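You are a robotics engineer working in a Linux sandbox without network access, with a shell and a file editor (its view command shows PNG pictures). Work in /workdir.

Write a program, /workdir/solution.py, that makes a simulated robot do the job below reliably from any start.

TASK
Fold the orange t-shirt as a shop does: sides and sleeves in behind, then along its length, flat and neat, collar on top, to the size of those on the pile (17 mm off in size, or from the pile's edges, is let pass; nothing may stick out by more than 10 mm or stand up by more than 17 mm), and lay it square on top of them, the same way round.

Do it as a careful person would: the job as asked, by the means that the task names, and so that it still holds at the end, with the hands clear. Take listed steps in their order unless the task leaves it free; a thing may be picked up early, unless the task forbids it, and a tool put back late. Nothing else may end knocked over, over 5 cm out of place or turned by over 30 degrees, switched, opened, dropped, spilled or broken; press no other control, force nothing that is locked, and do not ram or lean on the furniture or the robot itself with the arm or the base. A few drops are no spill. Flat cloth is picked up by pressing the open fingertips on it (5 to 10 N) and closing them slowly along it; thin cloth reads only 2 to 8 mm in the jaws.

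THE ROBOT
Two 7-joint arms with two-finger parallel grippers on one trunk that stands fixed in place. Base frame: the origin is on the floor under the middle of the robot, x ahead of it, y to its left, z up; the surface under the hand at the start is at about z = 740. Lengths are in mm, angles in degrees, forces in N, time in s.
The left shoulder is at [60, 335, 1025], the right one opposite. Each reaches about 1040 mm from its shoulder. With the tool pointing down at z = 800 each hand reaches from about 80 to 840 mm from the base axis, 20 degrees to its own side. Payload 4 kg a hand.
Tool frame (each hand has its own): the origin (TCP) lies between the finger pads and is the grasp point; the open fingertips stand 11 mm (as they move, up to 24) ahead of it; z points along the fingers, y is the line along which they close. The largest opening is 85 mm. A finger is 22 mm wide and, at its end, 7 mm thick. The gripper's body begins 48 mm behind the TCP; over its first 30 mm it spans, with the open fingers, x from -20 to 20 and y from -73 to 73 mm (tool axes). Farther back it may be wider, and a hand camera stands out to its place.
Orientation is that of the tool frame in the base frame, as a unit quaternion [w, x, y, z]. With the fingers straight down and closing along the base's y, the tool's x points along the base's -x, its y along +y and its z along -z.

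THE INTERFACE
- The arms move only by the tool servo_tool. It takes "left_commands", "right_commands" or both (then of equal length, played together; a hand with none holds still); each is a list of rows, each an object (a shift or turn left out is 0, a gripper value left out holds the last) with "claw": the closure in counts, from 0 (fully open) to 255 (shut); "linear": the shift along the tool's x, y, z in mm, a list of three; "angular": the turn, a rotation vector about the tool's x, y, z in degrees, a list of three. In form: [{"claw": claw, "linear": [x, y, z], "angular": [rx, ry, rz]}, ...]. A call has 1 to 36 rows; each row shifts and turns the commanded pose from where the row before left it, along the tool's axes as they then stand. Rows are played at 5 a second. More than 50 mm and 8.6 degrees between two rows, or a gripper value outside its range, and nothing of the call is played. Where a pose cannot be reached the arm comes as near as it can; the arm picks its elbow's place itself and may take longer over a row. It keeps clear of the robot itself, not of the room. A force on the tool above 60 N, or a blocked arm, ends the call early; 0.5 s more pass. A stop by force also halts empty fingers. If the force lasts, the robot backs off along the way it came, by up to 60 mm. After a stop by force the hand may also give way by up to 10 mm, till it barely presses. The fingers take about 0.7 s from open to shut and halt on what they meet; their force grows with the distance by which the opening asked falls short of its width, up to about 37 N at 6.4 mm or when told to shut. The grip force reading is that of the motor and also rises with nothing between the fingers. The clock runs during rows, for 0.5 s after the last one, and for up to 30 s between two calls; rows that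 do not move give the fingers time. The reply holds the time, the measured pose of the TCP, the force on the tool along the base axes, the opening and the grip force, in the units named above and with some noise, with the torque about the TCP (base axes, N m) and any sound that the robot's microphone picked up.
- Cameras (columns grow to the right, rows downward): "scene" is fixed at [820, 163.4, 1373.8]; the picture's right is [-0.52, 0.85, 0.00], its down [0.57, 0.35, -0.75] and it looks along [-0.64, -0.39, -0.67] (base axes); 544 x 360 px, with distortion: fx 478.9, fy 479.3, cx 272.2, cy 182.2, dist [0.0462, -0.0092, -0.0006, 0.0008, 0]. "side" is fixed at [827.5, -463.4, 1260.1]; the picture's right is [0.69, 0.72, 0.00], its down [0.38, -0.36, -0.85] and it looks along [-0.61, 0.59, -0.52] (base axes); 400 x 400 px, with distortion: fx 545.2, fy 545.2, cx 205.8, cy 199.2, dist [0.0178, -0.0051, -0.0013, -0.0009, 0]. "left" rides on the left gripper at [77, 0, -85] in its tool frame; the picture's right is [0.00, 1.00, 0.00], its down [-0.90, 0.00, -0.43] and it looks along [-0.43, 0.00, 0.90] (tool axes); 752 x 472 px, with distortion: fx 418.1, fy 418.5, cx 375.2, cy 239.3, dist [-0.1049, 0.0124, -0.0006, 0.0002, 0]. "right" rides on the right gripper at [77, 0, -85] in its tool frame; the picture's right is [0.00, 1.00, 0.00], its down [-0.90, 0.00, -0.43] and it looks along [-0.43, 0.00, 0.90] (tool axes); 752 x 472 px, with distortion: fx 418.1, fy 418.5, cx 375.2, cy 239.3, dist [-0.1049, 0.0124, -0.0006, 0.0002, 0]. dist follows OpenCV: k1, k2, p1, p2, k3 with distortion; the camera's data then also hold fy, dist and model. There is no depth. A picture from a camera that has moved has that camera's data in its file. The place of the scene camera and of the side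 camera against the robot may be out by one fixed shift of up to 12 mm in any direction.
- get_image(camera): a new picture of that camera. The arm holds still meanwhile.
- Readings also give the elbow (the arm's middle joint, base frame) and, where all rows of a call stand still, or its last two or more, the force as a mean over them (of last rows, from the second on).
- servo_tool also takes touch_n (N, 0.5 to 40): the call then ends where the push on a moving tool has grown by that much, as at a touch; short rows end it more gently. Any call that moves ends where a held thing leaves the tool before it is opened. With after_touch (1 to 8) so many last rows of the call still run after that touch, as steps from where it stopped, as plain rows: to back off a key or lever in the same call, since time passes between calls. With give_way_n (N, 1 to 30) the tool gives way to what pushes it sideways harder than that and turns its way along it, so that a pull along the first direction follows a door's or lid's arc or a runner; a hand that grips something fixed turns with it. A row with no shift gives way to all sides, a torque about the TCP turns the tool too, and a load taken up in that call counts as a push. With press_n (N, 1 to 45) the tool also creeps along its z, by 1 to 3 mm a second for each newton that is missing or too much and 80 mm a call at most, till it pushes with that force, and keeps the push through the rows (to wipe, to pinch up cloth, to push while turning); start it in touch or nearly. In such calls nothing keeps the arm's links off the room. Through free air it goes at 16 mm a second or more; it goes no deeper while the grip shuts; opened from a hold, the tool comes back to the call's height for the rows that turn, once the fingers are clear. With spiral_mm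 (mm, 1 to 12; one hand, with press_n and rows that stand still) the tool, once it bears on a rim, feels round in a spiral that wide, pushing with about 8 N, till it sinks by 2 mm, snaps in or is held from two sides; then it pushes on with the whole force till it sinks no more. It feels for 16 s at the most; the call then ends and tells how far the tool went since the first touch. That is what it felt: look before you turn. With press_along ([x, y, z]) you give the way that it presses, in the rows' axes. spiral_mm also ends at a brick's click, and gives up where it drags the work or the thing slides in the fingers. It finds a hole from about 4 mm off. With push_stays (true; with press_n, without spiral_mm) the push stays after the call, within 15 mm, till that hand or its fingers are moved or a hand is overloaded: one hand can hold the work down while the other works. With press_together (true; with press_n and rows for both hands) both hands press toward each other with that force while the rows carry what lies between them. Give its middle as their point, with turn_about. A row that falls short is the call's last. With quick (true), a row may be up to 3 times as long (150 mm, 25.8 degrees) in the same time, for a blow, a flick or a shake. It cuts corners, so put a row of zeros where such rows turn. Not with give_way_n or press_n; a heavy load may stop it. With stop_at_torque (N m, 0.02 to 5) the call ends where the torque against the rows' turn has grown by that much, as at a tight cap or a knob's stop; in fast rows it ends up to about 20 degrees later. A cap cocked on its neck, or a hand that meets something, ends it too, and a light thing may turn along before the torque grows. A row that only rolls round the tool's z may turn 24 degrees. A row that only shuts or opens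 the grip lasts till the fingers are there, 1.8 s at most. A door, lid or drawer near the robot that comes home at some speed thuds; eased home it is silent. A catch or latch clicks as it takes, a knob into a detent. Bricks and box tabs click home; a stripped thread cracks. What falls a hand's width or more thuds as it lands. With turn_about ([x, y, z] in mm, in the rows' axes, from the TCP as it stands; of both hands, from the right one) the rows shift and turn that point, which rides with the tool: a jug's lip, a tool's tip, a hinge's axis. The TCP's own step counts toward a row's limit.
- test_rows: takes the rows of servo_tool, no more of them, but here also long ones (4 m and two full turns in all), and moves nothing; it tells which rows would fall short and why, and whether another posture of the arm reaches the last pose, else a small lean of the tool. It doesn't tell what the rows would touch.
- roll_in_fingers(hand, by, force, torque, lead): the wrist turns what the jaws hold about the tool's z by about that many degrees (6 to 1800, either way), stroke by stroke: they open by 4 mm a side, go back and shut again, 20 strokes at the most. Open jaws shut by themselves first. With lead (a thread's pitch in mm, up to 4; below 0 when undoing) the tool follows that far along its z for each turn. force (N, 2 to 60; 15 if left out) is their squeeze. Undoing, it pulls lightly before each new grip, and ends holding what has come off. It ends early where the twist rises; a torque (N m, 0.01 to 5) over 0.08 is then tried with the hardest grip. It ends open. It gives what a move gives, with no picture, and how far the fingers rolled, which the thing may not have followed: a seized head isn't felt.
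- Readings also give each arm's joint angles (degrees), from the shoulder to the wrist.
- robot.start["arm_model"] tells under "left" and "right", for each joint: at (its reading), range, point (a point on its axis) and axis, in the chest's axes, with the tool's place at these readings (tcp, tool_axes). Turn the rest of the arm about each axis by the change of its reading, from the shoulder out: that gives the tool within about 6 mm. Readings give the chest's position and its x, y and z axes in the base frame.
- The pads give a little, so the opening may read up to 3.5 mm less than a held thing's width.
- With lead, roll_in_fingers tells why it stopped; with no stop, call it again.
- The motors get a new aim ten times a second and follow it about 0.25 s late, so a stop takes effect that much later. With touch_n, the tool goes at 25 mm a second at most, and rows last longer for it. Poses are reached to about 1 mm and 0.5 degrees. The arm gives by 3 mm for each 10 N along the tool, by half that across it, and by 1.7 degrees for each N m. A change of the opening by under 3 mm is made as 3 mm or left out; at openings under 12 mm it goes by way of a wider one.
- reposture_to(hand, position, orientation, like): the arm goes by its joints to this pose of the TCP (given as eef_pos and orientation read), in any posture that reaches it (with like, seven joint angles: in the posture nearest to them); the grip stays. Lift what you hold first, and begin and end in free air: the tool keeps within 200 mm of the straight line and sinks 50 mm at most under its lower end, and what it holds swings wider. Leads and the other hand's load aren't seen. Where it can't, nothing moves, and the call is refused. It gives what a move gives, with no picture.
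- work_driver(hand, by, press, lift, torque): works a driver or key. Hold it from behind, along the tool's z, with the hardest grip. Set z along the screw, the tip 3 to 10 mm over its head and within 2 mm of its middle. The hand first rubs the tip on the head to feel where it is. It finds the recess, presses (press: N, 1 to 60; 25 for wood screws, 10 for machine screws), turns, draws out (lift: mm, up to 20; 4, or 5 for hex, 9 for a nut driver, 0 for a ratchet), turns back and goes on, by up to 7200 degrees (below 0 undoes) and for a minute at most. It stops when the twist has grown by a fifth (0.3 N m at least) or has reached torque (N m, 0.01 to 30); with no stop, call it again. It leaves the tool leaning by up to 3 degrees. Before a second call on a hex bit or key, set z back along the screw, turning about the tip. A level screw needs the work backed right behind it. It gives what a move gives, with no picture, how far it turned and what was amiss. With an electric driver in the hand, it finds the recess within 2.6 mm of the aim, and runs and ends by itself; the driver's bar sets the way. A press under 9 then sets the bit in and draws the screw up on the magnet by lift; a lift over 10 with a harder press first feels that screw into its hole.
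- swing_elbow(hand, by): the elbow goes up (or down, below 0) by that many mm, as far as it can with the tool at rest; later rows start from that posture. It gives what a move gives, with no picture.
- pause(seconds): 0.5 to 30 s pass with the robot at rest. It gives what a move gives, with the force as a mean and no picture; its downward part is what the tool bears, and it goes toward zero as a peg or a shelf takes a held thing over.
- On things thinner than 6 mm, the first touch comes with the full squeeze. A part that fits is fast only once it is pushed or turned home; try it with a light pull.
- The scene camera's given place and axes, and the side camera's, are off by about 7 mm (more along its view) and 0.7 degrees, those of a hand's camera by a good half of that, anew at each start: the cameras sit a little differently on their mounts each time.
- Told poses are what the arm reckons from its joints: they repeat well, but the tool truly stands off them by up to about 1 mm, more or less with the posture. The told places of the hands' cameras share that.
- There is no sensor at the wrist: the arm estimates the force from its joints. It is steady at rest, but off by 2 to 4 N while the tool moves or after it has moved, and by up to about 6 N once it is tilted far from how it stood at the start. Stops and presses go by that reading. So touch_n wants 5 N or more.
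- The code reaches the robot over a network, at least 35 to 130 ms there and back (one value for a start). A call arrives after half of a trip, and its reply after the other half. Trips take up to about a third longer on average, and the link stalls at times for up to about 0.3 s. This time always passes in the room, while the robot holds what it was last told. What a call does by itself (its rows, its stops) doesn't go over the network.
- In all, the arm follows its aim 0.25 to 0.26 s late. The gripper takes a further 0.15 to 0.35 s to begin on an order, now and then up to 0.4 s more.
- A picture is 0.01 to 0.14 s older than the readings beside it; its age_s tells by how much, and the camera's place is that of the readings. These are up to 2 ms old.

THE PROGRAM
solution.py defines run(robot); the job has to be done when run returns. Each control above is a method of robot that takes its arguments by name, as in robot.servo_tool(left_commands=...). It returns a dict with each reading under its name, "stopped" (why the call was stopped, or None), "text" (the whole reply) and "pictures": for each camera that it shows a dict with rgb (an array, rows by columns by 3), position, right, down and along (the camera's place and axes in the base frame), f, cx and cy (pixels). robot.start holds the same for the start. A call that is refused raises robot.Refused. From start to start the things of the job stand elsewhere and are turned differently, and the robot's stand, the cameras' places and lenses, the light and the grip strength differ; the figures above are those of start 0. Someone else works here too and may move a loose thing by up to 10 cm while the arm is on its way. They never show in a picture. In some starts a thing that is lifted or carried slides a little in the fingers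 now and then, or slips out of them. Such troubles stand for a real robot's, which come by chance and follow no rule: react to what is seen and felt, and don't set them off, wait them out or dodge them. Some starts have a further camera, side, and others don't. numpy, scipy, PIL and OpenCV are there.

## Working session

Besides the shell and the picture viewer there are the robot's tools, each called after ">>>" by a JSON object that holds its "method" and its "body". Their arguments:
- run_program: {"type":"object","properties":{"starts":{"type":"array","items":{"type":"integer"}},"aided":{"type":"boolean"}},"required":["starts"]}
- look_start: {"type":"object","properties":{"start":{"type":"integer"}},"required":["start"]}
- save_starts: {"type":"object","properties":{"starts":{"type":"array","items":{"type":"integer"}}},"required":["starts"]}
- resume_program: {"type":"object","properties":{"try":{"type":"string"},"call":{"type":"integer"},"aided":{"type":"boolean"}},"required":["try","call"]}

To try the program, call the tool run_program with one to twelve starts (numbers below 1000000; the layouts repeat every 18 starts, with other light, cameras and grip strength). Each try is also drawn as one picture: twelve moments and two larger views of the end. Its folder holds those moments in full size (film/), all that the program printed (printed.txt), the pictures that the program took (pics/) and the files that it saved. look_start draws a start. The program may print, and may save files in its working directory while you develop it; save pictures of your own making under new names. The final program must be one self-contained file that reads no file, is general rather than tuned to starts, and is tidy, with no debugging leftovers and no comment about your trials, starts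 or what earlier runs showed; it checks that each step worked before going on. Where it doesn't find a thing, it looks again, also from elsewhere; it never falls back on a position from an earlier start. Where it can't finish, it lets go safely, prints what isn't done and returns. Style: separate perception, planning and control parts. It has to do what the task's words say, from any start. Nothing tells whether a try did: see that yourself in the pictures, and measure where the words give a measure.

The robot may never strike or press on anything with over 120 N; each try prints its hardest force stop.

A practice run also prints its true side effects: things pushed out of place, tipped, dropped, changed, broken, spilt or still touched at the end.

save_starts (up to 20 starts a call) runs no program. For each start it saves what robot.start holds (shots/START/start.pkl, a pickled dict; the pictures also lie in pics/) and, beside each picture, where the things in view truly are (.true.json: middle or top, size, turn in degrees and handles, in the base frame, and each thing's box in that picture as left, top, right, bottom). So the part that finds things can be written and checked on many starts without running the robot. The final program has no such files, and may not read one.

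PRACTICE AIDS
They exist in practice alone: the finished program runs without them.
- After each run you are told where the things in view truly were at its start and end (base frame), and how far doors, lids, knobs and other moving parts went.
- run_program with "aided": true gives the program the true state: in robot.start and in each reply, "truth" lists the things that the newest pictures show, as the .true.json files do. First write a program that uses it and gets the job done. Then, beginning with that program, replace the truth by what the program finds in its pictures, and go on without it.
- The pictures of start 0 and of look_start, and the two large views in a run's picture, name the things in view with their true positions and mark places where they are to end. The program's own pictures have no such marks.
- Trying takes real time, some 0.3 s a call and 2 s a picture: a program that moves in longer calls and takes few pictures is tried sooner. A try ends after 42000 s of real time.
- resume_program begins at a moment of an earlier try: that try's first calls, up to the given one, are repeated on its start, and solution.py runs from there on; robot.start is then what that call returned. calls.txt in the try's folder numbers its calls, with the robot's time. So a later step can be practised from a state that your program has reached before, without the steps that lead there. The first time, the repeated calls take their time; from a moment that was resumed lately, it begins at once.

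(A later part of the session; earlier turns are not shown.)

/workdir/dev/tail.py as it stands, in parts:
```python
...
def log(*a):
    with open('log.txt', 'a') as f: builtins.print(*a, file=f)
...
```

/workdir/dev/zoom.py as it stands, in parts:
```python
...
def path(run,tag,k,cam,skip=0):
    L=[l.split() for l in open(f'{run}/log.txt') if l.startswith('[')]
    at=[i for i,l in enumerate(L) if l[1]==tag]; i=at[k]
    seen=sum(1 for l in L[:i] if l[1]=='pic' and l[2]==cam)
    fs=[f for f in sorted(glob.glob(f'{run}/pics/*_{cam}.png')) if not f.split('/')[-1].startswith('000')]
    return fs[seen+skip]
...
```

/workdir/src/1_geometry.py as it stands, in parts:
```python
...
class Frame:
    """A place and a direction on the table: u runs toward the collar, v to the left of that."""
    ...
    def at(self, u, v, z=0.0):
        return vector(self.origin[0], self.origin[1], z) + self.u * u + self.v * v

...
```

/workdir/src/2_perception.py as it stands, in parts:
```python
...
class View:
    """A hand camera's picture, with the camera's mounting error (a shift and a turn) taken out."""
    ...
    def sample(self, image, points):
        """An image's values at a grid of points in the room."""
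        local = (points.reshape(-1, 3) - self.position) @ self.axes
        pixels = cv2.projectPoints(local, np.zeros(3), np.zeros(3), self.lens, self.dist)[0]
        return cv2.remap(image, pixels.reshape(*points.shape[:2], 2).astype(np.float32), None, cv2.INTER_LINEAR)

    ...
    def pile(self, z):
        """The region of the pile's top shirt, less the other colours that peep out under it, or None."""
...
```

>>> {"method": "run_program", "body": {"starts": [18,22,30,35,31,28], "aided": true}}

```text
start 18: the program ran to its end; ended at 160 s after 77 calls; force stops 0; side effects: none; picture: runs/010_start18/film.png
truly, at the start (base frame, mm): orange t-shirt middle [488.0, -122.0, 742.0], its own corners (two of the hem, then the upper outer ends) [[292.0, -329.0, 742.0], [229.0, -2.0, 742.0], [553.0, 148.0, 743.0], [648.0, -348.0, 743.0]], the middle of its top edge [687.0, -83.0, 742.0], 100% lying open; folded blue t-shirt middle [442.0, -524.0, 771.0], turned -120.0 degrees; folded teal t-shirt middle [450.0, -521.0, 750.0], turned -123.0 degrees
truly, at the end (base frame, mm): orange t-shirt middle [464.0, 10.0, 753.0], its own corners (two of the hem, then the upper outer ends) [[571.0, 24.0, 750.0], [570.0, 1.0, 758.0], [483.0, 77.0, 760.0], [449.0, 59.0, 749.0]], the middle of its top edge [564.0, 8.0, 755.0], 24% lying open
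FOLDS [287.8  -4.2] 1.3 1 [69.2 79.4]
FOLDS [285.7 -13.7] 1.5 1 -1 [77.1 80.5] [85.5 80.7]
PACK [379.8 -15.8] -179.6  221 x 169 top 38
PACK [472.5   7.2] 0.1  214 x 171 top 37
Stopped: row 1 steps farther than a row can; nothing moved. Not done: laying it on the pile; making it flat and square.
i1.00 i1.00 i1.00 i1.00 i0.89

start 22: the program ran to its end; ended at 205 s after 105 calls; force stops 0; side effects: none; picture: runs/010_start22/film.png
truly, at the start (base frame, mm): orange t-shirt middle [484.0, -41.0, 742.0], its own corners (two of the hem, then the upper outer ends) [[276.0, -236.0, 742.0], [233.0, 95.0, 742.0], [566.0, 224.0, 743.0], [630.0, -277.0, 743.0]], the middle of its top edge [685.0, -15.0, 742.0], 100% lying open; folded blue t-shirt middle [408.0, -445.0, 771.0], turned -102.0 degrees; folded teal t-shirt middle [417.0, -446.0, 750.0], turned -105.0 degrees
truly, at the end (base frame, mm): orange t-shirt middle [410.0, -444.0, 799.0], its own corners (two of the hem, then the upper outer ends) [[510.0, -443.0, 792.0], [499.0, -474.0, 791.0], [449.0, -402.0, 801.0], [385.0, -385.0, 791.0]], the middle of its top edge [509.0, -466.0, 791.0], 22% lying open; folded blue t-shirt middle [408.0, -445.0, 771.0], turned -102.0 degrees; folded teal t-shirt middle [417.0, -446.0, 750.0], turned -105.0 degrees
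FOLDS [280.5   3.7] -0.8 1 [75.7 85.4]
FOLDS [279.   1.] -0.9 1 -1 [75.7 86.6] [79.7 80.2]
PACK [372.1   0.2] 179.9  223 x 166 top 44
PACK [465.   31.9] 5.0  217 x 164 top 43
PACK [ 9.3 -5.1] 3.2  190 x 159 top 57
MAP med 0 max 69 at [-66.5 -39.1]
The folded shirt lies on the pile.
i1.00 i1.00 i1.00 i1.00 i0.72 l0.00 l0.00 a0.00

start 30: the program ran to its end; ended at 202 s after 107 calls; force stops 0; side effects: none; picture: runs/010_start30/film.png
truly, at the start (base frame, mm): orange t-shirt middle [501.0, 65.0, 742.0], its own corners (two of the hem, then the upper outer ends) [[254.0, -77.0, 742.0], [288.0, 254.0, 742.0], [641.0, 305.0, 743.0], [590.0, -197.0, 743.0]], the middle of its top edge [703.0, 45.0, 742.0], 100% lying open; folded blue t-shirt middle [410.0, -430.0, 771.0], turned -117.0 degrees; folded teal t-shirt middle [419.0, -426.0, 750.0], turned -120.0 degrees
truly, at the end (base frame, mm): orange t-shirt middle [403.0, -426.0, 795.0], its own corners (two of the hem, then the upper outer ends) [[488.0, -445.0, 792.0], [470.0, -467.0, 789.0], [415.0, -477.0, 790.0], [401.0, -476.0, 800.0]], the middle of its top edge [506.0, -457.0, 783.0], 25% lying open; folded blue t-shirt middle [410.0, -430.0, 771.0], turned -117.0 degrees; folded teal t-shirt middle [419.0, -426.0, 750.0], turned -120.0 degrees; glazed planter middle [835.0, 490.0, 825.0], turned -90.0 degrees
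FOLDS [289.3   3.1] -1.2 -1 [91.2 75. ]
FOLDS [285.2   2.2] -0.3 -1 1 [89.  75.5] [77.1 94.6]
PACK [365.9  -1.3] -178.2  228 x 172 top 39
PACK [471.   37.3] 3.8  227 x 169 top 39
PACK [4.6 1.5] 1.2  217 x 168 top 36
MAP med 11 max 63 at [  2.5 -67.3]
The folded shirt lies on the pile.
i1.00 i1.00 i1.00 i0.98 i0.81 l0.00 l0.00 a0.00

start 35: the program ran to its end; ended at 200 s after 107 calls; force stops 0; side effects: none; picture: runs/010_start35/film.png
truly, at the start (base frame, mm): orange t-shirt middle [536.0, 105.0, 742.0], its own corners (two of the hem, then the upper outer ends) [[326.0, -88.0, 742.0], [286.0, 243.0, 742.0], [620.0, 369.0, 743.0], [680.0, -132.0, 743.0]], the middle of its top edge [737.0, 129.0, 742.0], 100% lying open; folded blue t-shirt middle [437.0, -347.0, 771.0], turned -110.0 degrees; folded teal t-shirt middle [446.0, -344.0, 750.0], turned -113.0 degrees
truly, at the end (base frame, mm): orange t-shirt middle [436.0, -346.0, 796.0], its own corners (two of the hem, then the upper outer ends) [[525.0, -357.0, 796.0], [513.0, -387.0, 792.0], [461.0, -385.0, 795.0], [443.0, -400.0, 799.0]], the middle of its top edge [542.0, -371.0, 784.0], 24% lying open; folded blue t-shirt middle [437.0, -347.0, 771.0], turned -110.0 degrees; folded teal t-shirt middle [446.0, -344.0, 750.0], turned -113.0 degrees
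FOLDS [289.1   5.3] -1.4 -1 [78.1 78.5]
FOLDS [286.8   5.3] -0.9 -1 1 [78.5 78.3] [86.2 92.7]
PACK [367.5   9.2] -179.5  234 x 171 top 38
PACK [467.6  41.4] 2.5  227 x 169 top 37
PACK [7.2 1.6] -0.1  212 x 164 top 43
MAP med 3 max 69 at [-76.  -65.6]
The folded shirt lies on the pile.
i1.00 i1.00 i1.00 i1.00 i0.82 l0.00 l0.04 a0.00

start 31: the program ran to its end; ended at 209 s after 107 calls; force stops 0; side effects: none; picture: runs/010_start31/film.png
truly, at the start (base frame, mm): orange t-shirt middle [527.0, 83.0, 742.0], its own corners (two of the hem, then the upper outer ends) [[272.0, -44.0, 742.0], [325.0, 285.0, 742.0], [680.0, 314.0, 743.0], [600.0, -184.0, 743.0]], the middle of its top edge [727.0, 51.0, 742.0], 100% lying open; folded blue t-shirt middle [537.0, -481.0, 771.0], turned -61.0 degrees; folded teal t-shirt middle [543.0, -477.0, 750.0], turned -64.0 degrees
truly, at the end (base frame, mm): orange t-shirt middle [543.0, -484.0, 796.0], its own corners (two of the hem, then the upper outer ends) [[622.0, -421.0, 793.0], [637.0, -457.0, 788.0], [577.0, -494.0, 791.0], [590.0, -525.0, 801.0]], the middle of its top edge [629.0, -439.0, 790.0], 23% lying open; folded blue t-shirt middle [537.0, -481.0, 771.0], turned -61.0 degrees; folded teal t-shirt middle [543.0, -477.0, 750.0], turned -64.0 degrees
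FOLDS [287.5   5.3] -1.1 -1 [77.1 83. ]
FOLDS [284.5   9.2] -1.1 -1 1 [80.8 83.2] [83.6 86.4]
PACK [374.7  11. ] -178.2  225 x 172 top 37
PACK [464.8  46.1] 6.9  212 x 176 top 36
PACK [ 9.6 -4.9] -2.5  198 x 163 top 43
MAP med 0 max 59 at [-47.8 -65.2]
The folded shirt lies on the pile.
i1.00 i1.00 i1.00 i1.00 i0.94 l0.00 l0.02 a0.00

start 28: the program ran to its end; ended at 206 s after 107 calls; force stops 0; side effects: none; picture: runs/010_start28/film.png
truly, at the start (base frame, mm): orange t-shirt middle [548.0, 72.0, 742.0], its own corners (two of the hem, then the upper outer ends) [[323.0, -103.0, 742.0], [310.0, 230.0, 742.0], [653.0, 329.0, 743.0], [673.0, -175.0, 743.0]], the middle of its top edge [751.0, 80.0, 742.0], 100% lying open; folded blue t-shirt middle [570.0, -416.0, 771.0], turned -61.0 degrees; folded teal t-shirt middle [576.0, -412.0, 750.0], turned -64.0 degrees
truly, at the end (base frame, mm): orange t-shirt middle [564.0, -426.0, 794.0], its own corners (two of the hem, then the upper outer ends) [[607.0, -362.0, 792.0], [637.0, -409.0, 791.0], [608.0, -395.0, 787.0], [616.0, -441.0, 794.0]], the middle of its top edge [658.0, -365.0, 783.0], 27% lying open; folded blue t-shirt middle [570.0, -416.0, 771.0], turned -61.0 degrees; folded teal t-shirt middle [576.0, -412.0, 750.0], turned -64.0 degrees
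FOLDS [308.    4.9] -0.4 -1 [92.7 89.4]
FOLDS [302.4  -1.2] 1.4 -1 1 [89.1 90.2] [87.7 86.1]
PACK [386.7   0.1] -179.0  203 x 184 top 34
PACK [470.3  35.5] 6.1  236 x 184 top 36
PACK [-1.5 -4.2] 3.0  225 x 182 top 33
MAP med 20 max 30 at [-43.4  18.3]
The folded shirt lies on the pile.
i1.00 i1.00 i1.00 i1.00 i0.85 l0.00 l0.00 a0.00
```

```bash
cd /workdir; for s in 18 22 30 35 31 28; do echo == $s; grep -h "^PILE" runs/010_start$s/log.txt | cut -c1-200; done; grep -n "measure_pile" -A3 runs/010_start22/log.txt | cut -c1-200 | head -30
```

```text
== 18
PILE Frame(origin=array([ 441.2, -524.4]), yaw=-29.488293441321957) 221.00152889884933 180.09199594808274 780.0
PILE Frame(origin=array([ 451.9, -524.3]), yaw=-29.620223914714757) 202.91838339568903 164.9153669153203 819.1502102987392
PILE Frame(origin=array([ 452.7, -524.6]), yaw=-29.535745494369337) 202.58014612400456 164.91260348910254 819.1502102987392
== 22
PILE Frame(origin=array([ 407.6, -442.9]), yaw=-11.788135250984794) 220.65273711163763 180.44842818742978 780.0
PILE Frame(origin=array([ 418.5, -443.3]), yaw=-12.067907226963968) 200.5083254602287 163.53088057766075 822.5780201099019
PILE Frame(origin=array([ 420. , -443.3]), yaw=-12.10448977900387) 201.30311586547327 163.40491164911919 822.5780201099019
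== 30
PILE Frame(origin=array([ 409.3, -429.9]), yaw=-25.753551755634646) 220.8176467798267 180.20891403921635 780.0
PILE Frame(origin=array([ 413.4, -429.6]), yaw=-26.075987181201043) 212.9365779398581 173.65679886689907 795.164112215328
PILE Frame(origin=array([ 413.6, -429.6]), yaw=-26.07200964932528) 213.18701344173022 173.7581846845052 795.164112215328
== 35
PILE Frame(origin=array([ 436.8, -346.1]), yaw=-18.981281229244416) 220.97856977567199 179.54655997038756 780.0
PILE Frame(origin=array([ 444. , -346.1]), yaw=-19.314231250765374) 207.71040279414024 168.52401799276424 807.4146251098734
PILE Frame(origin=array([ 444.1, -345.9]), yaw=-19.321120831212284) 207.76207525105642 168.6949464642608 807.4146251098734
== 31
PILE Frame(origin=array([ 535.9, -481.1]), yaw=29.47489986237713) 220.9497682728183 180.6968499810209 780.0
PILE Frame(origin=array([ 544.6, -480.9]), yaw=29.401319069329077) 204.7071784460258 167.67992518795594 814.4422525197276
PILE Frame(origin=array([ 545.6, -481.1]), yaw=29.430831462637542) 204.60825400601084 167.60908107782257 814.4422525197276
== 28
PILE Frame(origin=array([ 570. , -416.7]), yaw=30.0019824680856) 221.76236308970368 180.52585949862018 780.0
PILE Frame(origin=array([ 570.9, -416. ]), yaw=29.672560858631613) 218.65724523322265 179.31044785977923 784.3363768907237
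PILE Frame(origin=array([ 570.8, -416.3]), yaw=29.724773187361563) 219.07109909439544 179.46551772594154 784.3363768907237
29:[12] measure_pile t=13.7 real=41 rows=6 stop=None
30-      left [ 480.   399.9 1049.3] yaw 180 lean [-0.1  0. ] F [-0.4, -0.8, 0.1] w 85.3 g 0.0 [-12, 16, -3, 83, 1, 81, 9]
31-      right [ 407.5 -442.7  844. ] yaw -180 lean [-0.1 -0.1] F [0.0, 0.5, 0.1] w 0.0 g 22.6 [-26, 23, -10, 116, 6, 41, 13]
32:[13] measure_pile t=19.1 real=54 rows=24 press stop=None
33-      left [ 480.   399.8 1049.3] yaw 180 lean [-0.1  0.1] F [-0.8, -1.0, 0.0] w 85.3 g 0.0 [-12, 16, -3, 83, 1, 81, 9]
34-      right [ 407.6 -443.1  822.6] yaw -180 lean [-0.1 -0. ] F [0.2, 1.1, 1.7] w 0.0 g 23.0 [-25, 25, -9, 118, 6, 37, 12]
35-[14] rise t=20.5 real=59 rows=3 stop=None
```

View /workdir/runs/010_start22/film.png

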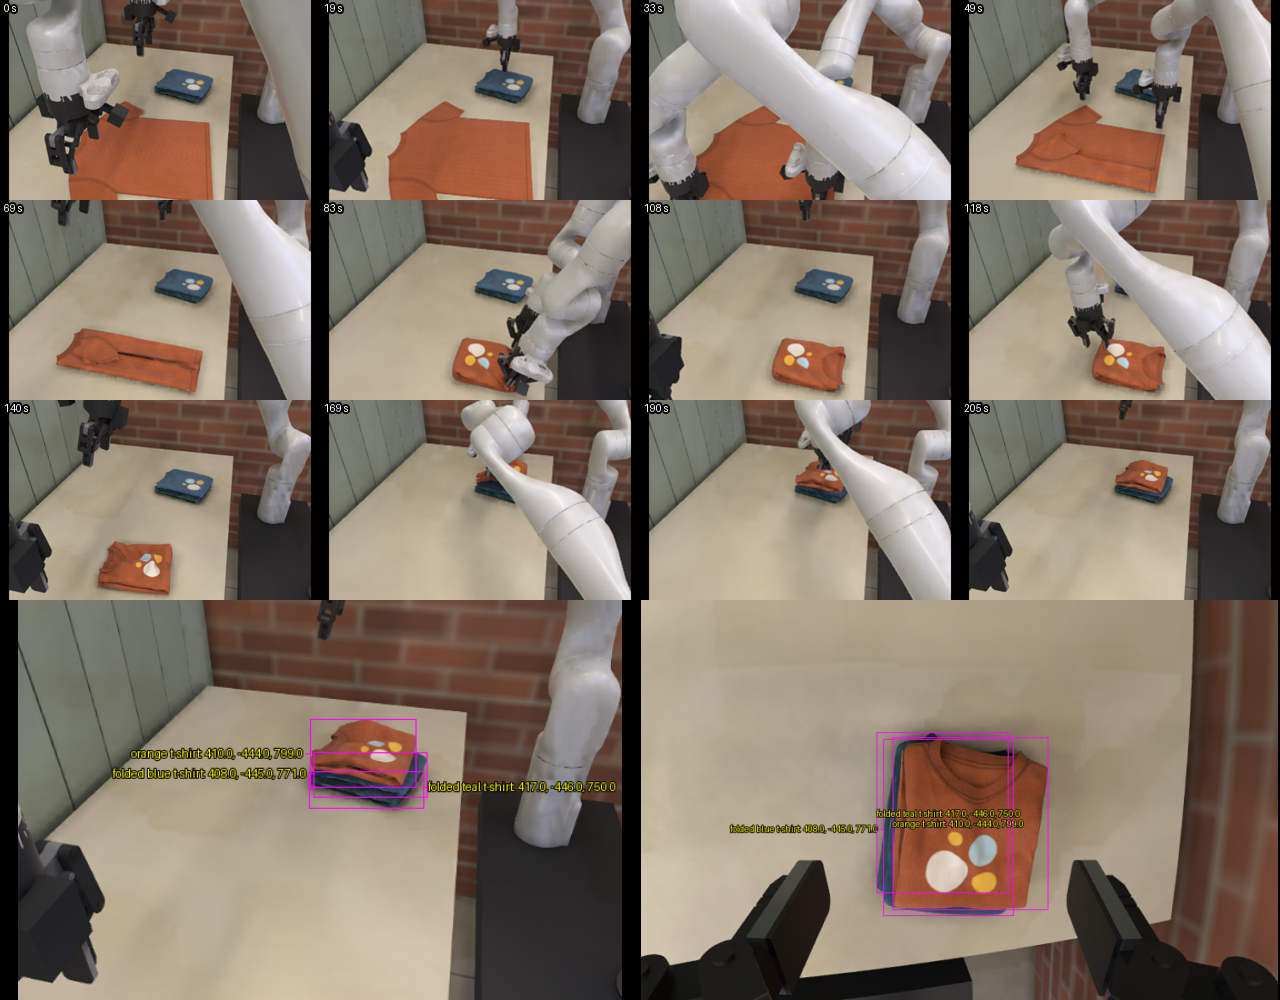

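```bash
cd /workdir; tail -22 runs/010_start18/log.txt | cut -c1-190; for s in 22 30 35 31 28; do echo == $s; grep -A2 "pinch_stack" runs/010_start$s/log.txt | tail -6 | cut -c1-150; done; cat dev/rows.py
```

```text
      TRUTH top 777.0 mid [464.0, 10.0, 754.0] neck [564.0, 9.0, 755.0] own [[571, 24, 750], [570, 2, 758], [483, 77, 761], [449, 59, 749]] corners [[366, 84, 755], [371, -73, 746], [569, -7
PILE Frame(origin=array([ 452.7, -524.6]), yaw=-29.535745494369337) 202.58014612400456 164.91260348910254 819.1502102987392
[70] carry t=149.9 real=2230 rows=11 stop=None
      left [ 480.   400.  1050.6] yaw 180 lean [-0.   0.1] F [-1.6, -1.8, 0.3] w 85.3 g 0.0 [-26, 18, -24, 82, 7, 82, 3]
      right [470.6 -61.9 965.6] yaw -180 lean [ 0.2 -4.7] F [-0.1, -0.6, 0.6] w 50.0 g 0.1 [19, 27, -17, 84, 4, 68, -36]
[71] approach t=153.4 real=2238 rows=11 stop=None
      left [455.2  84.4 797.6] yaw 181 lean [-17.6   5. ] F [-0.8, -3.0, 2.3] w 50.5 g 0.1 [31, 31, -8, 120, 41, 16, -76]
      right [470.4 -69.  797.3] yaw -180 lean [-0.2 -5.4] F [0.0, -1.3, 0.7] w 50.0 g 0.0 [20, 38, -14, 99, 6, 40, -36]
[72] pic left
      TRUTH top 777.0 mid [464.0, 10.0, 754.0] neck [564.0, 9.0, 755.0] own [[571, 24, 750], [570, 2, 758], [483, 77, 761], [449, 59, 749]] corners [[366, 84, 755], [371, -73, 746], [569, -7
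[73] pic right
      TRUTH top 777.0 mid [464.0, 10.0, 754.0] neck [564.0, 9.0, 755.0] own [[571, 24, 750], [570, 2, 758], [483, 77, 761], [449, 59, 749]] corners [[366, 84, 755], [371, -73, 746], [569, -7
share_in_place 0.89
[74] pinch_stack t=155.2 real=2276 rows=2 stop=None
      left [467.2  83.  764.5] yaw 181 lean [-18.2   4.8] F [-1.4, -1.7, 1.9] w 50.5 g 0.0 [36, 36, 0, 120, 44, 9, -80]
      right [468.3 -64.7 760.8] yaw -180 lean [ 0.  -4.9] F [0.3, -1.8, 1.8] w 50.0 g 0.1 [22, 42, -13, 100, 7, 36, -36]
[75] pinch_stack t=157.2 real=2349 rows=7 press stop=None
      left [470.3  81.7 753.1] yaw 181 lean [-18.1   4.9] F [-1.7, -2.9, 2.9] w 50.5 g 0.3 [37, 37, 2, 120, 45, 7, -80]
      right [468.2 -62.8 743.9] yaw -180 lean [-0.1 -5. ] F [-0.2, -0.6, 3.3] w 50.0 g 0.0 [22, 44, -12, 100, 8, 34, -37]
[76] put_down t=159.8 real=2413 rows=6 stop=None
      left [470.6  81.3 811.9] yaw 181 lean [-18.2   4.8] F [-1.0, -0.5, 1.6] w 50.5 g 0.1 [28, 30, -10, 117, 39, 19, -72]
      right [468.3 -62.6 802.6] yaw -180 lean [ 0.  -4.9] F [-0.6, -0.2, 0.5] w 50.0 g 0.1 [21, 38, -14, 98, 6, 42, -36]
== 22
[74] pinch_stack t=154.5 real=2290 rows=7 press stop=None
      left [455.2 102.3 747.4] yaw 185 lean [-0.7  5. ] F [-1.1, 0.7, 4.8] w 50.5 g 0.3 [14, 42, -19, 107, 17, 30, -48]
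      right [467.7 -36.3 741.7] yaw -175 lean [ 0.1 -5. ] F [-1.7, -0.3, 6.7] w 50.8 g 1.0 [25, 46, -13, 98, 8, 35, -35]
[75] pinch_stack t=159.1 real=2550 rows=16 stop=None
      left [456.4  78.7 752.7] yaw 185 lean [-1.3 17.6] F [-0.8, 3.0, 4.3] w 8.7 g 16.1 [1, 44, -30, 111, 14, 21, -39]
      right [465.8 -13.1 746.1] yaw -175 lean [  1.5 -17.2] F [0.4, -3.6, 5.1] w 7.2 g 14.8 [12, 47, -24, 101, 3, 27, -26]
== 30
[76] pinch_stack t=154.2 real=2367 rows=7 press stop=None
      left [462.7 109.3 741.1] yaw 184 lean [-0.5  5.3] F [-0.3, -0.4, 7.8] w 51.2 g 2.1 [14, 43, -17, 106, 15, 30, -43]
      right [471.7 -33.9 744.6] yaw -176 lean [ 0.2 -5.6] F [-0.3, -1.9, 6.5] w 50.8 g 1.4 [24, 46, -14, 97, 9, 36, -36]
[77] pinch_stack t=158.4 real=2590 rows=16 stop=None
      left [464.7  86.9 746.4] yaw 184 lean [-1.5 17. ] F [0.0, 3.7, 7.4] w 6.0 g 21.7 [1, 45, -28, 110, 11, 21, -34]
      right [471.2 -11.5 749.3] yaw -176 lean [  0.9 -17. ] F [0.3, -4.3, 8.4] w 8.0 g 24.4 [13, 47, -24, 101, 4, 27, -28]
== 35
[76] pinch_stack t=151.6 real=2272 rows=7 press stop=None
      left [461.4 112.  741.4] yaw 182 lean [-0.2  5.5] F [-1.2, -0.6, 8.0] w 50.8 g 1.8 [14, 43, -16, 107, 13, 30, -39]
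      right [466.9 -29.8 743.6] yaw -177 lean [ 0.1 -5.3] F [-1.6, -0.1, 6.8] w 50.4 g 1.6 [24, 46, -14, 97, 9, 35, -39]
[77] pinch_stack t=155.6 real=2498 rows=16 stop=None
      left [462.8  89.1 746.9] yaw 182 lean [-0.8 16.9] F [-1.2, 2.6, 7.2] w 7.6 g 18.0 [1, 45, -27, 110, 9, 22, -31]
      right [466.7  -7.6 749. ] yaw -178 lean [  0.7 -17.4] F [0.0, -1.1, 7.9] w 7.6 g 29.0 [13, 47, -24, 101, 5, 26, -30]
== 31
[76] pinch_stack t=157.4 real=2364 rows=7 press stop=None
      left [452.2 118.8 740.9] yaw 187 lean [-0.8  5.5] F [-1.1, 0.0, 8.1] w 51.1 g 1.8 [14, 42, -15, 110, 12, 27, -43]
      right [469.8 -24.3 743.3] yaw -173 lean [ 0.6 -5.8] F [0.1, -0.2, 7.4] w 50.8 g 0.9 [23, 47, -16, 96, 10, 36, -35]
[77] pinch_stack t=161.5 real=2611 rows=16 stop=None
      left [456.3  96.6 745.9] yaw 187 lean [-2.3 16.9] F [-0.9, 3.7, 8.6] w 7.9 g 24.1 [1, 44, -26, 114, 8, 18, -34]
      right [468.4  -1.8 749.7] yaw -174 lean [  1.8 -16.7] F [2.0, -3.0, 4.8] w 7.6 g 17.1 [13, 48, -25, 99, 6, 29, -28]
== 28
[76] pinch_stack t=154.6 real=2191 rows=7 press stop=None
      left [458.4 112.7 743.5] yaw 186 lean [-0.8  4.9] F [2.1, -1.2, 3.0] w 50.0 g 0.3 [13, 42, -18, 108, 17, 29, -47]
      right [475.3 -40.9 741.3] yaw -174 lean [ 0.4 -5.7] F [-1.9, -0.3, 8.6] w 51.2 g 2.9 [22, 46, -15, 97, 10, 35, -34]
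[77] pinch_stack t=159.2 real=2428 rows=16 stop=None
      left [460.9  88.5 750.3] yaw 186 lean [-1.8 17.5] F [0.5, -0.3, 1.7] w 6.4 g 16.4 [0, 44, -30, 112, 13, 20, -38]
      right [474.1 -18.7 746.3] yaw -174 lean [  1.7 -16.7] F [-0.4, -3.8, 8.9] w 6.8 g 17.5 [11, 48, -25, 100, 5, 29, -26]
"""rows.py RUN width 'start,...' 'tag:k:cam,...' : for each start, the first picture of cam after the k-th call with that tag (k may be negative)"""
import sys,glob,re; sys.path.insert(0,'/workdir/dev')
from cm import crop; from mont import mont
import numpy as np, cv2
def pick(run,tag,k,cams):
    L=[l.split() for l in open(f'{run}/log.txt') if l.startswith('[')]
    at=[i for i,l in enumerate(L) if l[1]==tag]
    try: i=at[k]
    except IndexError: return None
    best=None
    for cam in cams.split('|'):
        seen=sum(1 for l in L[:i] if l[1]=='pic' and l[2]==cam)
        fs=[f for f in sorted(glob.glob(f'{run}/pics/*_{cam}.png')) if not f.split('/')[-1].startswith('000')]
        if seen<len(fs):
            im=crop(fs[seen],W)
            if im is None: continue
            b,g,r=np.moveaxis(im.astype(float),2,0); a=(r>1.6*g).sum()
            if best is None or a>best[0]: best=(a,im)
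W=int(sys.argv[2]); spec=[s.split(':') for s in sys.argv[4].split(',')]; ims=[]
for s in sys.argv[3].split(','):
    for t,k,c in spec:
        im=pick(f'/workdir/runs/{sys.argv[1]}_start{s}',t,int(k),c); ims.append(im if im is not None else np.zeros((50,80,3),np.uint8))
mont(ims,int(sys.argv[5]) if len(sys.argv)>5 else len(spec),'/workdir/view/a.png',W)
```

View /workdir/runs/010_start28/film.png

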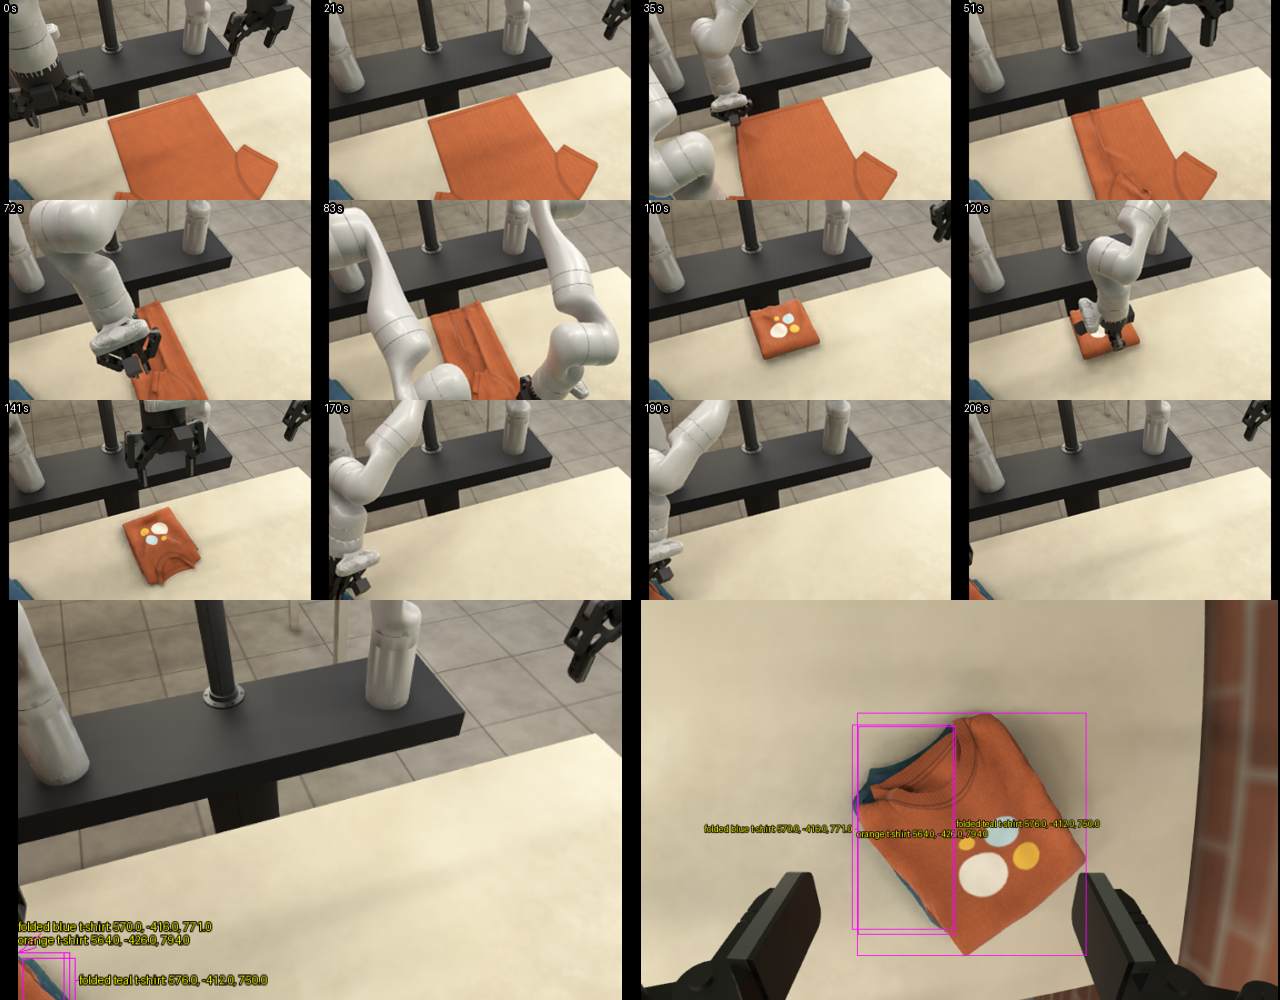

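```bash
cd /workdir; grep "^\[" runs/010_start28/log.txt | awk '{printf "%s%s ", $2, ($2=="pic"?":"$3:"")}'; echo; cat dev/cm.py; cat dev/mont.py; ls runs/010_start28/pics | head -60 | tr '\n' ' '
```

```text
survey pic:left pic:right survey pic:left pic:right survey pic:left pic:right look pic:right measure_pile measure_pile rise look pic:right approach pic:left pic:right pinch pinch fold_side lay_over let_go rise untwist look pic:left look pic:left approach pic:right pic:left pinch pinch lay_over let_go rise untwist look pic:left approach pic:left pic:right pinch pinch lay_over let_go rise untwist untwist look pic:right pic:scene pic:side tow approach pic:left pinch pinch tow tow let_go rise look pic:right pic:scene pic:side look pic:right carry approach pic:left pic:right pinch_stack pinch_stack pinch_stack carry pic:left pic:right carry pic:left pic:right set_down set_down smooth smooth smooth smooth smooth smooth smooth smooth smooth smooth rise inspect untwist look pic:right pic:scene pic:side pic:right inspect pic:right inspect pic:right 
"""cm.py RUN cols width from [to] : montage of a run's pictures from a number on, cropped round the orange cloth"""
import sys,glob; sys.path.insert(0,'/workdir/dev')
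from mont import mont
import cv2, numpy as np
def crop(f,W=530,label=None):
    im=cv2.imread(f); b,g,r=np.moveaxis(cv2.GaussianBlur(im,(0,0),1).astype(float),2,0); m=((r>1.68*g+3)&(g>b*1.15)&(r>70)).astype(np.uint8); m=cv2.morphologyEx(m,cv2.MORPH_OPEN,np.ones((5,5),np.uint8))
    n,l,s,c=cv2.connectedComponentsWithStats(m)
    if n<2 or s[1:,4].max()<500: return None
    k=1+np.argmax(s[1:,4]); x,y=s[k,0]+s[k,2]/2,s[k,1]+s[k,3]/2; w=min(max(s[k,2]*0.72,s[k,3]*1.05,90),im.shape[1]/2,im.shape[0]/1.26)
    x0=int(np.clip(x-w,0,im.shape[1]-2*w)); y0=int(np.clip(y-w*0.63,0,im.shape[0]-1.26*w)); im=cv2.resize(im[y0:y0+int(w*1.26),x0:x0+int(2*w)],(W,int(W*0.628)),interpolation=cv2.INTER_CUBIC)
    cv2.putText(im,label or f.split('start')[-1].replace('/pics/',' ')[:-4],(3,14),0,0.5,(0,255,255),1); return im
if __name__=='__main__':
    run,cols,W,a=sys.argv[1],int(sys.argv[2]),int(sys.argv[3]),int(sys.argv[4]); b=int(sys.argv[5]) if len(sys.argv)>5 else 9999
    fs=[f for f in sorted(glob.glob(f'/workdir/runs/{run}/pics/*.png')) if a<=int(f.split('/')[-1][:3])<=b]
    mont([i for i in (crop(f,W) for f in fs) if i is not None],cols,'/workdir/view/a.png',W)
import sys, cv2, numpy as np
def mont(files, cols, out, w=600):
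    ims=[]; h=int(w*472/752)
    for f in files:
        im=cv2.imread(f) if isinstance(f,str) else f
        if im is None: im=np.zeros((100,100,3),np.uint8)
        s=min(w/im.shape[1],h/im.shape[0])
        im=cv2.resize(im,None,fx=s,fy=s,interpolation=cv2.INTER_AREA)[:h,:w]
        if isinstance(f,str): cv2.putText(im,f.split('/')[-1][:-4],(3,14),0,0.45,(0,255,255),1)
        ims.append(im)
    rows=(len(ims)+cols-1)//cols
    M=np.zeros((rows*h,cols*w,3),np.uint8)
    for k,i in enumerate(ims):
        r,c=divmod(k,cols);M[r*h:r*h+i.shape[0],c*w:c*w+i.shape[1]]=i
    cv2.imwrite(out,M)
if __name__=='__main__':
    mont(sys.argv[4:],int(sys.argv[2]),sys.argv[1],int(sys.argv[3]))
000_left.json 000_left.png 000_right.json 000_right.png 000_scene.json 000_scene.png 000_side.json 000_side.png 002_left.json 002_left.png 003_right.json 003_right.png 006_left.json 006_left.png 007_right.json 007_right.png 009_left.json 009_left.png 010_right.json 010_right.png 013_right.json 013_right.png 019_right.json 019_right.png 022_left.json 022_left.png 023_right.json 023_right.png 035_left.json 035_left.png 038_left.json 038_left.png 040_right.json 040_right.png 041_left.json 041_left.png 052_left.json 052_left.png 055_left.json 055_left.png 056_right.json 056_right.png 069_right.json 069_right.png 070_scene.json 070_scene.png 071_side.json 071_side.png 075_left.json 075_left.png 085_right.json 085_right.png 086_scene.json 086_scene.png 087_side.json 087_side.png 089_right.json 089_right.png 093_left.json 093_left.png 
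```

```bash
cd /workdir; cat > dev/packs.py <<'E'
"""packs.py RUN starts [px per mm] [which PACK indices]: top views of the folded shirt at each look, collar up"""
import sys,glob,re,json; sys.path.insert(0,'/workdir')
import numpy as np, cv2, solution as S
def looks(run):
    out=[]; n={}; last=None; pile=None; top=''
    fs={c:[f for f in sorted(glob.glob(f'{run}/pics/*_{c}.png')) if '/000_' not in f] for c in('left','right','scene','side')}
    mounts={h:np.zeros(6) for h in S.HANDS}
    for l in open(f'{run}/log.txt'):
        w=l.split()
        if l.startswith('[') and w[1]=='pic':
            k=n.get(w[2],0); n[w[2]]=k+1
            if w[2]=='right' and k<len(fs['right']): last=fs['right'][k]
        m=re.match(r'(PACK|PILE) Frame\(origin=array\(\[(.*?),(.*?)\]\), yaw=(.*?)\) (\S+) (\S+)',l)
        if m:
            v=list(map(float,m.groups()[1:])); p=(S.Frame(np.array(v[:2]),v[2]),v[3],v[4])
            if m[1]=='PILE': pile=p
            else: out.append((last,p,pile))
        m=re.search(r"'right': array\(\[(.*?)\]\)",l)
        if m and l.startswith('SURVEY'): mounts['right']=np.array(list(map(float,m[1].split(','))))
    return out,mounts
def load(f,mount=np.zeros(6)):
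    c=json.load(open(f[:-4]+'.json')); c['rgb']=cv2.imread(f)[...,::-1]; return S.View('right',c,mount),c
def top(f,p,pile,k,mount):
    v,c=load(f,mount); F=p[0]; on=np.linalg.norm(F.origin-pile[0].origin)<80
    if on: F=pile[0]
    a,b=np.meshgrid(np.arange(120,-120,-1/k),np.arange(140,-140,-1/k))
    im=v.sample(np.ascontiguousarray(c['rgb'][...,::-1]),F.at(0,0,793 if on else 751)+b[...,None]*F.u+a[...,None]*F.v)
    if on: cv2.rectangle(im,(int((120-94.5)*k),int((140-114.5)*k)),(int((120+94.5)*k),int((140+114.5)*k)),(0,255,0),1)
    cv2.putText(im,'%s %dx%d'%(f.split('start')[-1].replace('/pics/',' ')[:-10],p[1],p[2]),(3,12),0,0.45,(255,0,0),1); return im
if __name__=='__main__':
    k=float(sys.argv[3]) if len(sys.argv)>3 else 1; cols=[]
    for s in sys.argv[2].split(','):
        L,m=looks(f'/workdir/runs/{sys.argv[1]}_start{s}')
        if len(sys.argv)>4: L=[L[int(i)] for i in sys.argv[4].split(',') if -len(L)<=int(i)<len(L)]
        cols.append([top(*x,k,m['right']) for x in L])
    n=max(map(len,cols)); z=np.zeros_like([c for c in cols if c][0][0])
    cv2.imwrite('/workdir/view/a.png',np.hstack([np.vstack(c+[z]*(n-len(c))) for c in cols]))
E
python3 dev/packs.py 010 18,22,30,35,31,28 1.05; grep -A2 SURVEY runs/010_start28/log.txt | cut -c1-200 | head -14
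```

```text
SURVEY (Frame(origin=array([317. ,  62.5]), yaw=np.float64(2.2893152460216055)), {'left': array([ 1.4, -2.8,  2.9, -0.2,  0.1, -0.4]), 'right': array([ 3.5, -0.4,  3.6,  0.4,  0.1, -0.1])}, 0.41299667
[10] look t=13.3 real=37 rows=7 stop=None
      left [ 479.9  399.2 1051.8] yaw 180 lean [-0.1 -0.3] F [0.6, -3.1, -0.2] w 85.2 g 0.1 [-21, 17, -16, 82, 5, 82, 5]Traceback (most recent call last):
  File "/workdir/dev/packs.py", line 33, in <module>
    L,m=looks(f'/workdir/runs/{sys.argv[1]}_start{s}')
        ~~~~~^^^^^^^^^^^^^^^^^^^^^^^^^^^^^^^^^^^^^^^^^
  File "/workdir/dev/packs.py", line 15, in looks
    v=list(map(float,m.groups()[1:])); p=(S.Frame(np.array(v[:2]),v[2]),v[3],v[4])
ValueError: could not convert string to float: 'np.float64(-179.58884854200386)'
```

View /workdir/view/a.png

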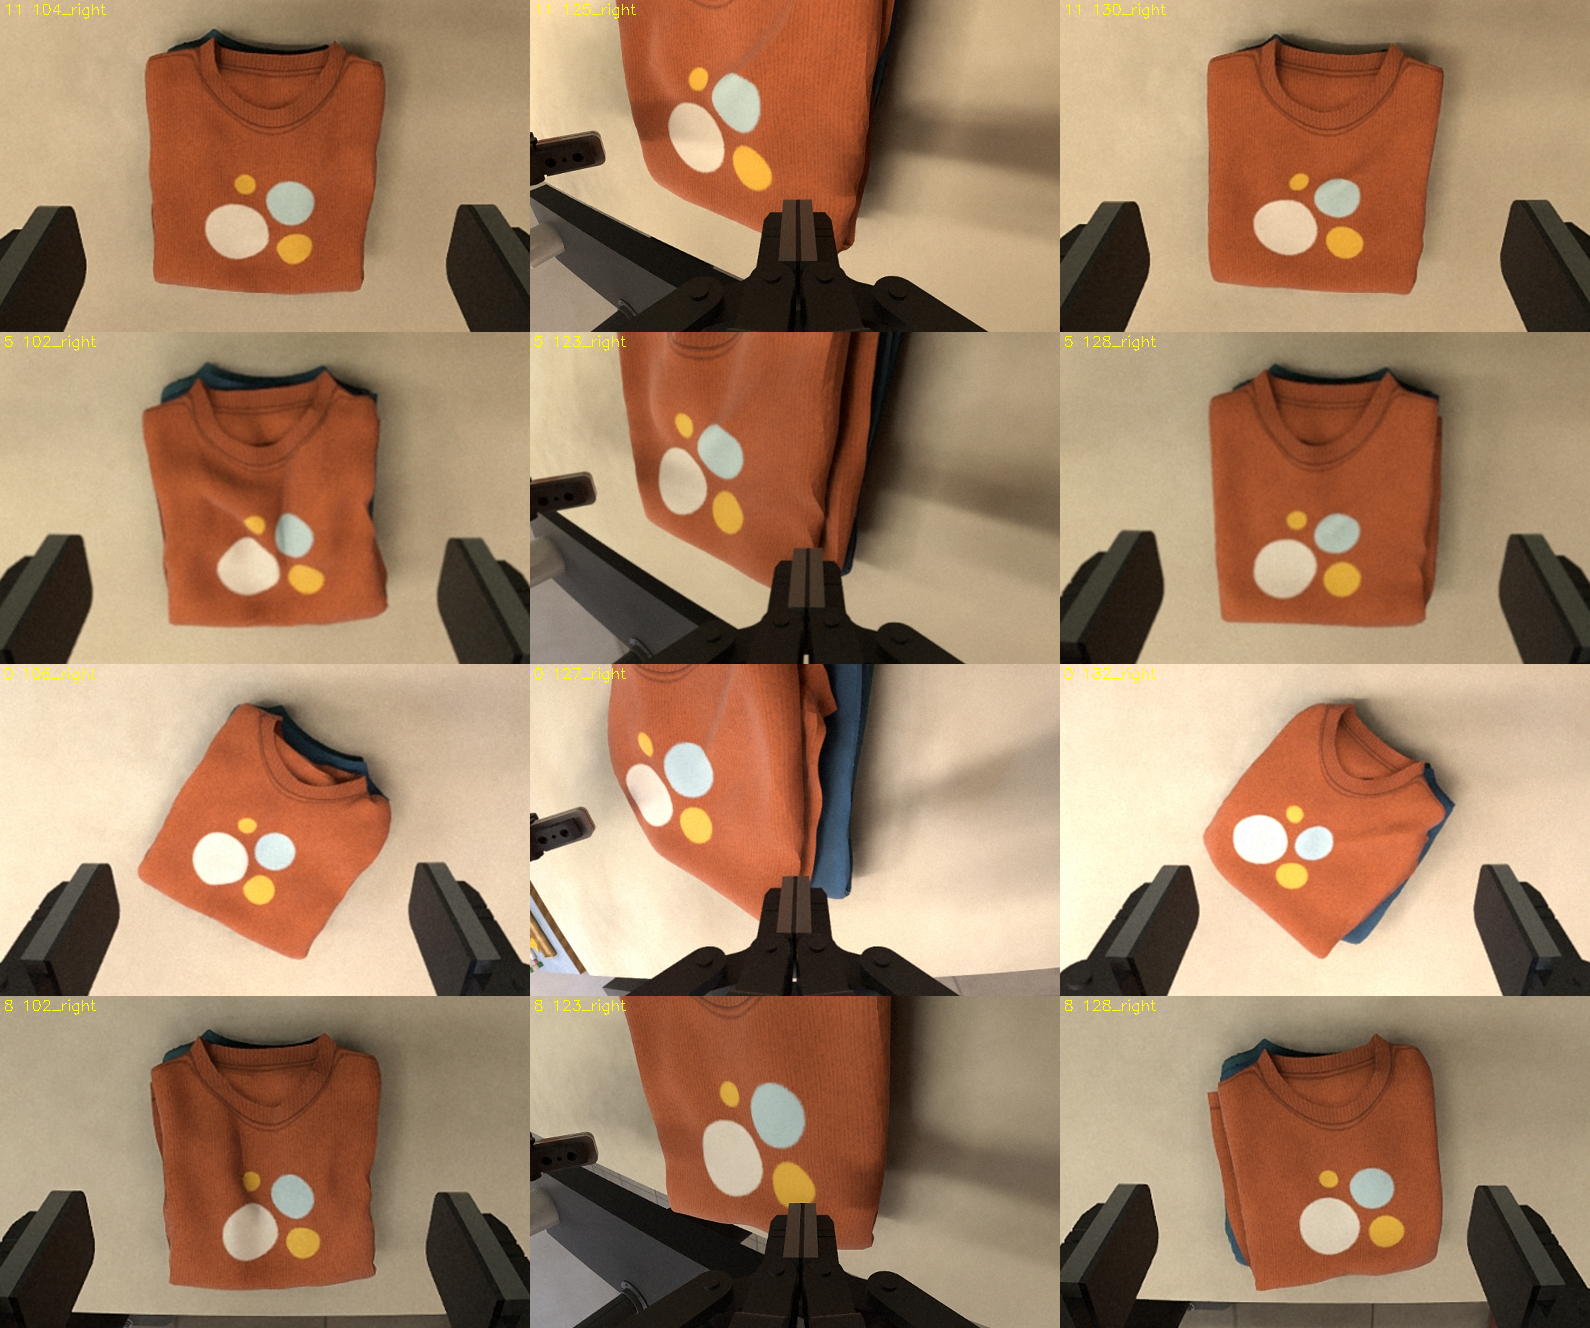

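```bash
cd /workdir; sed -i "s/        w=l.split()/        l=re.sub(r'np.float64\\\\((.*?)\\\\)',r'\\\\1',l); w=l.split()/" dev/packs.py; python3 dev/packs.py 010 18,22,30,35,31,28 1.05 && echo ok
```

```text
ok
```

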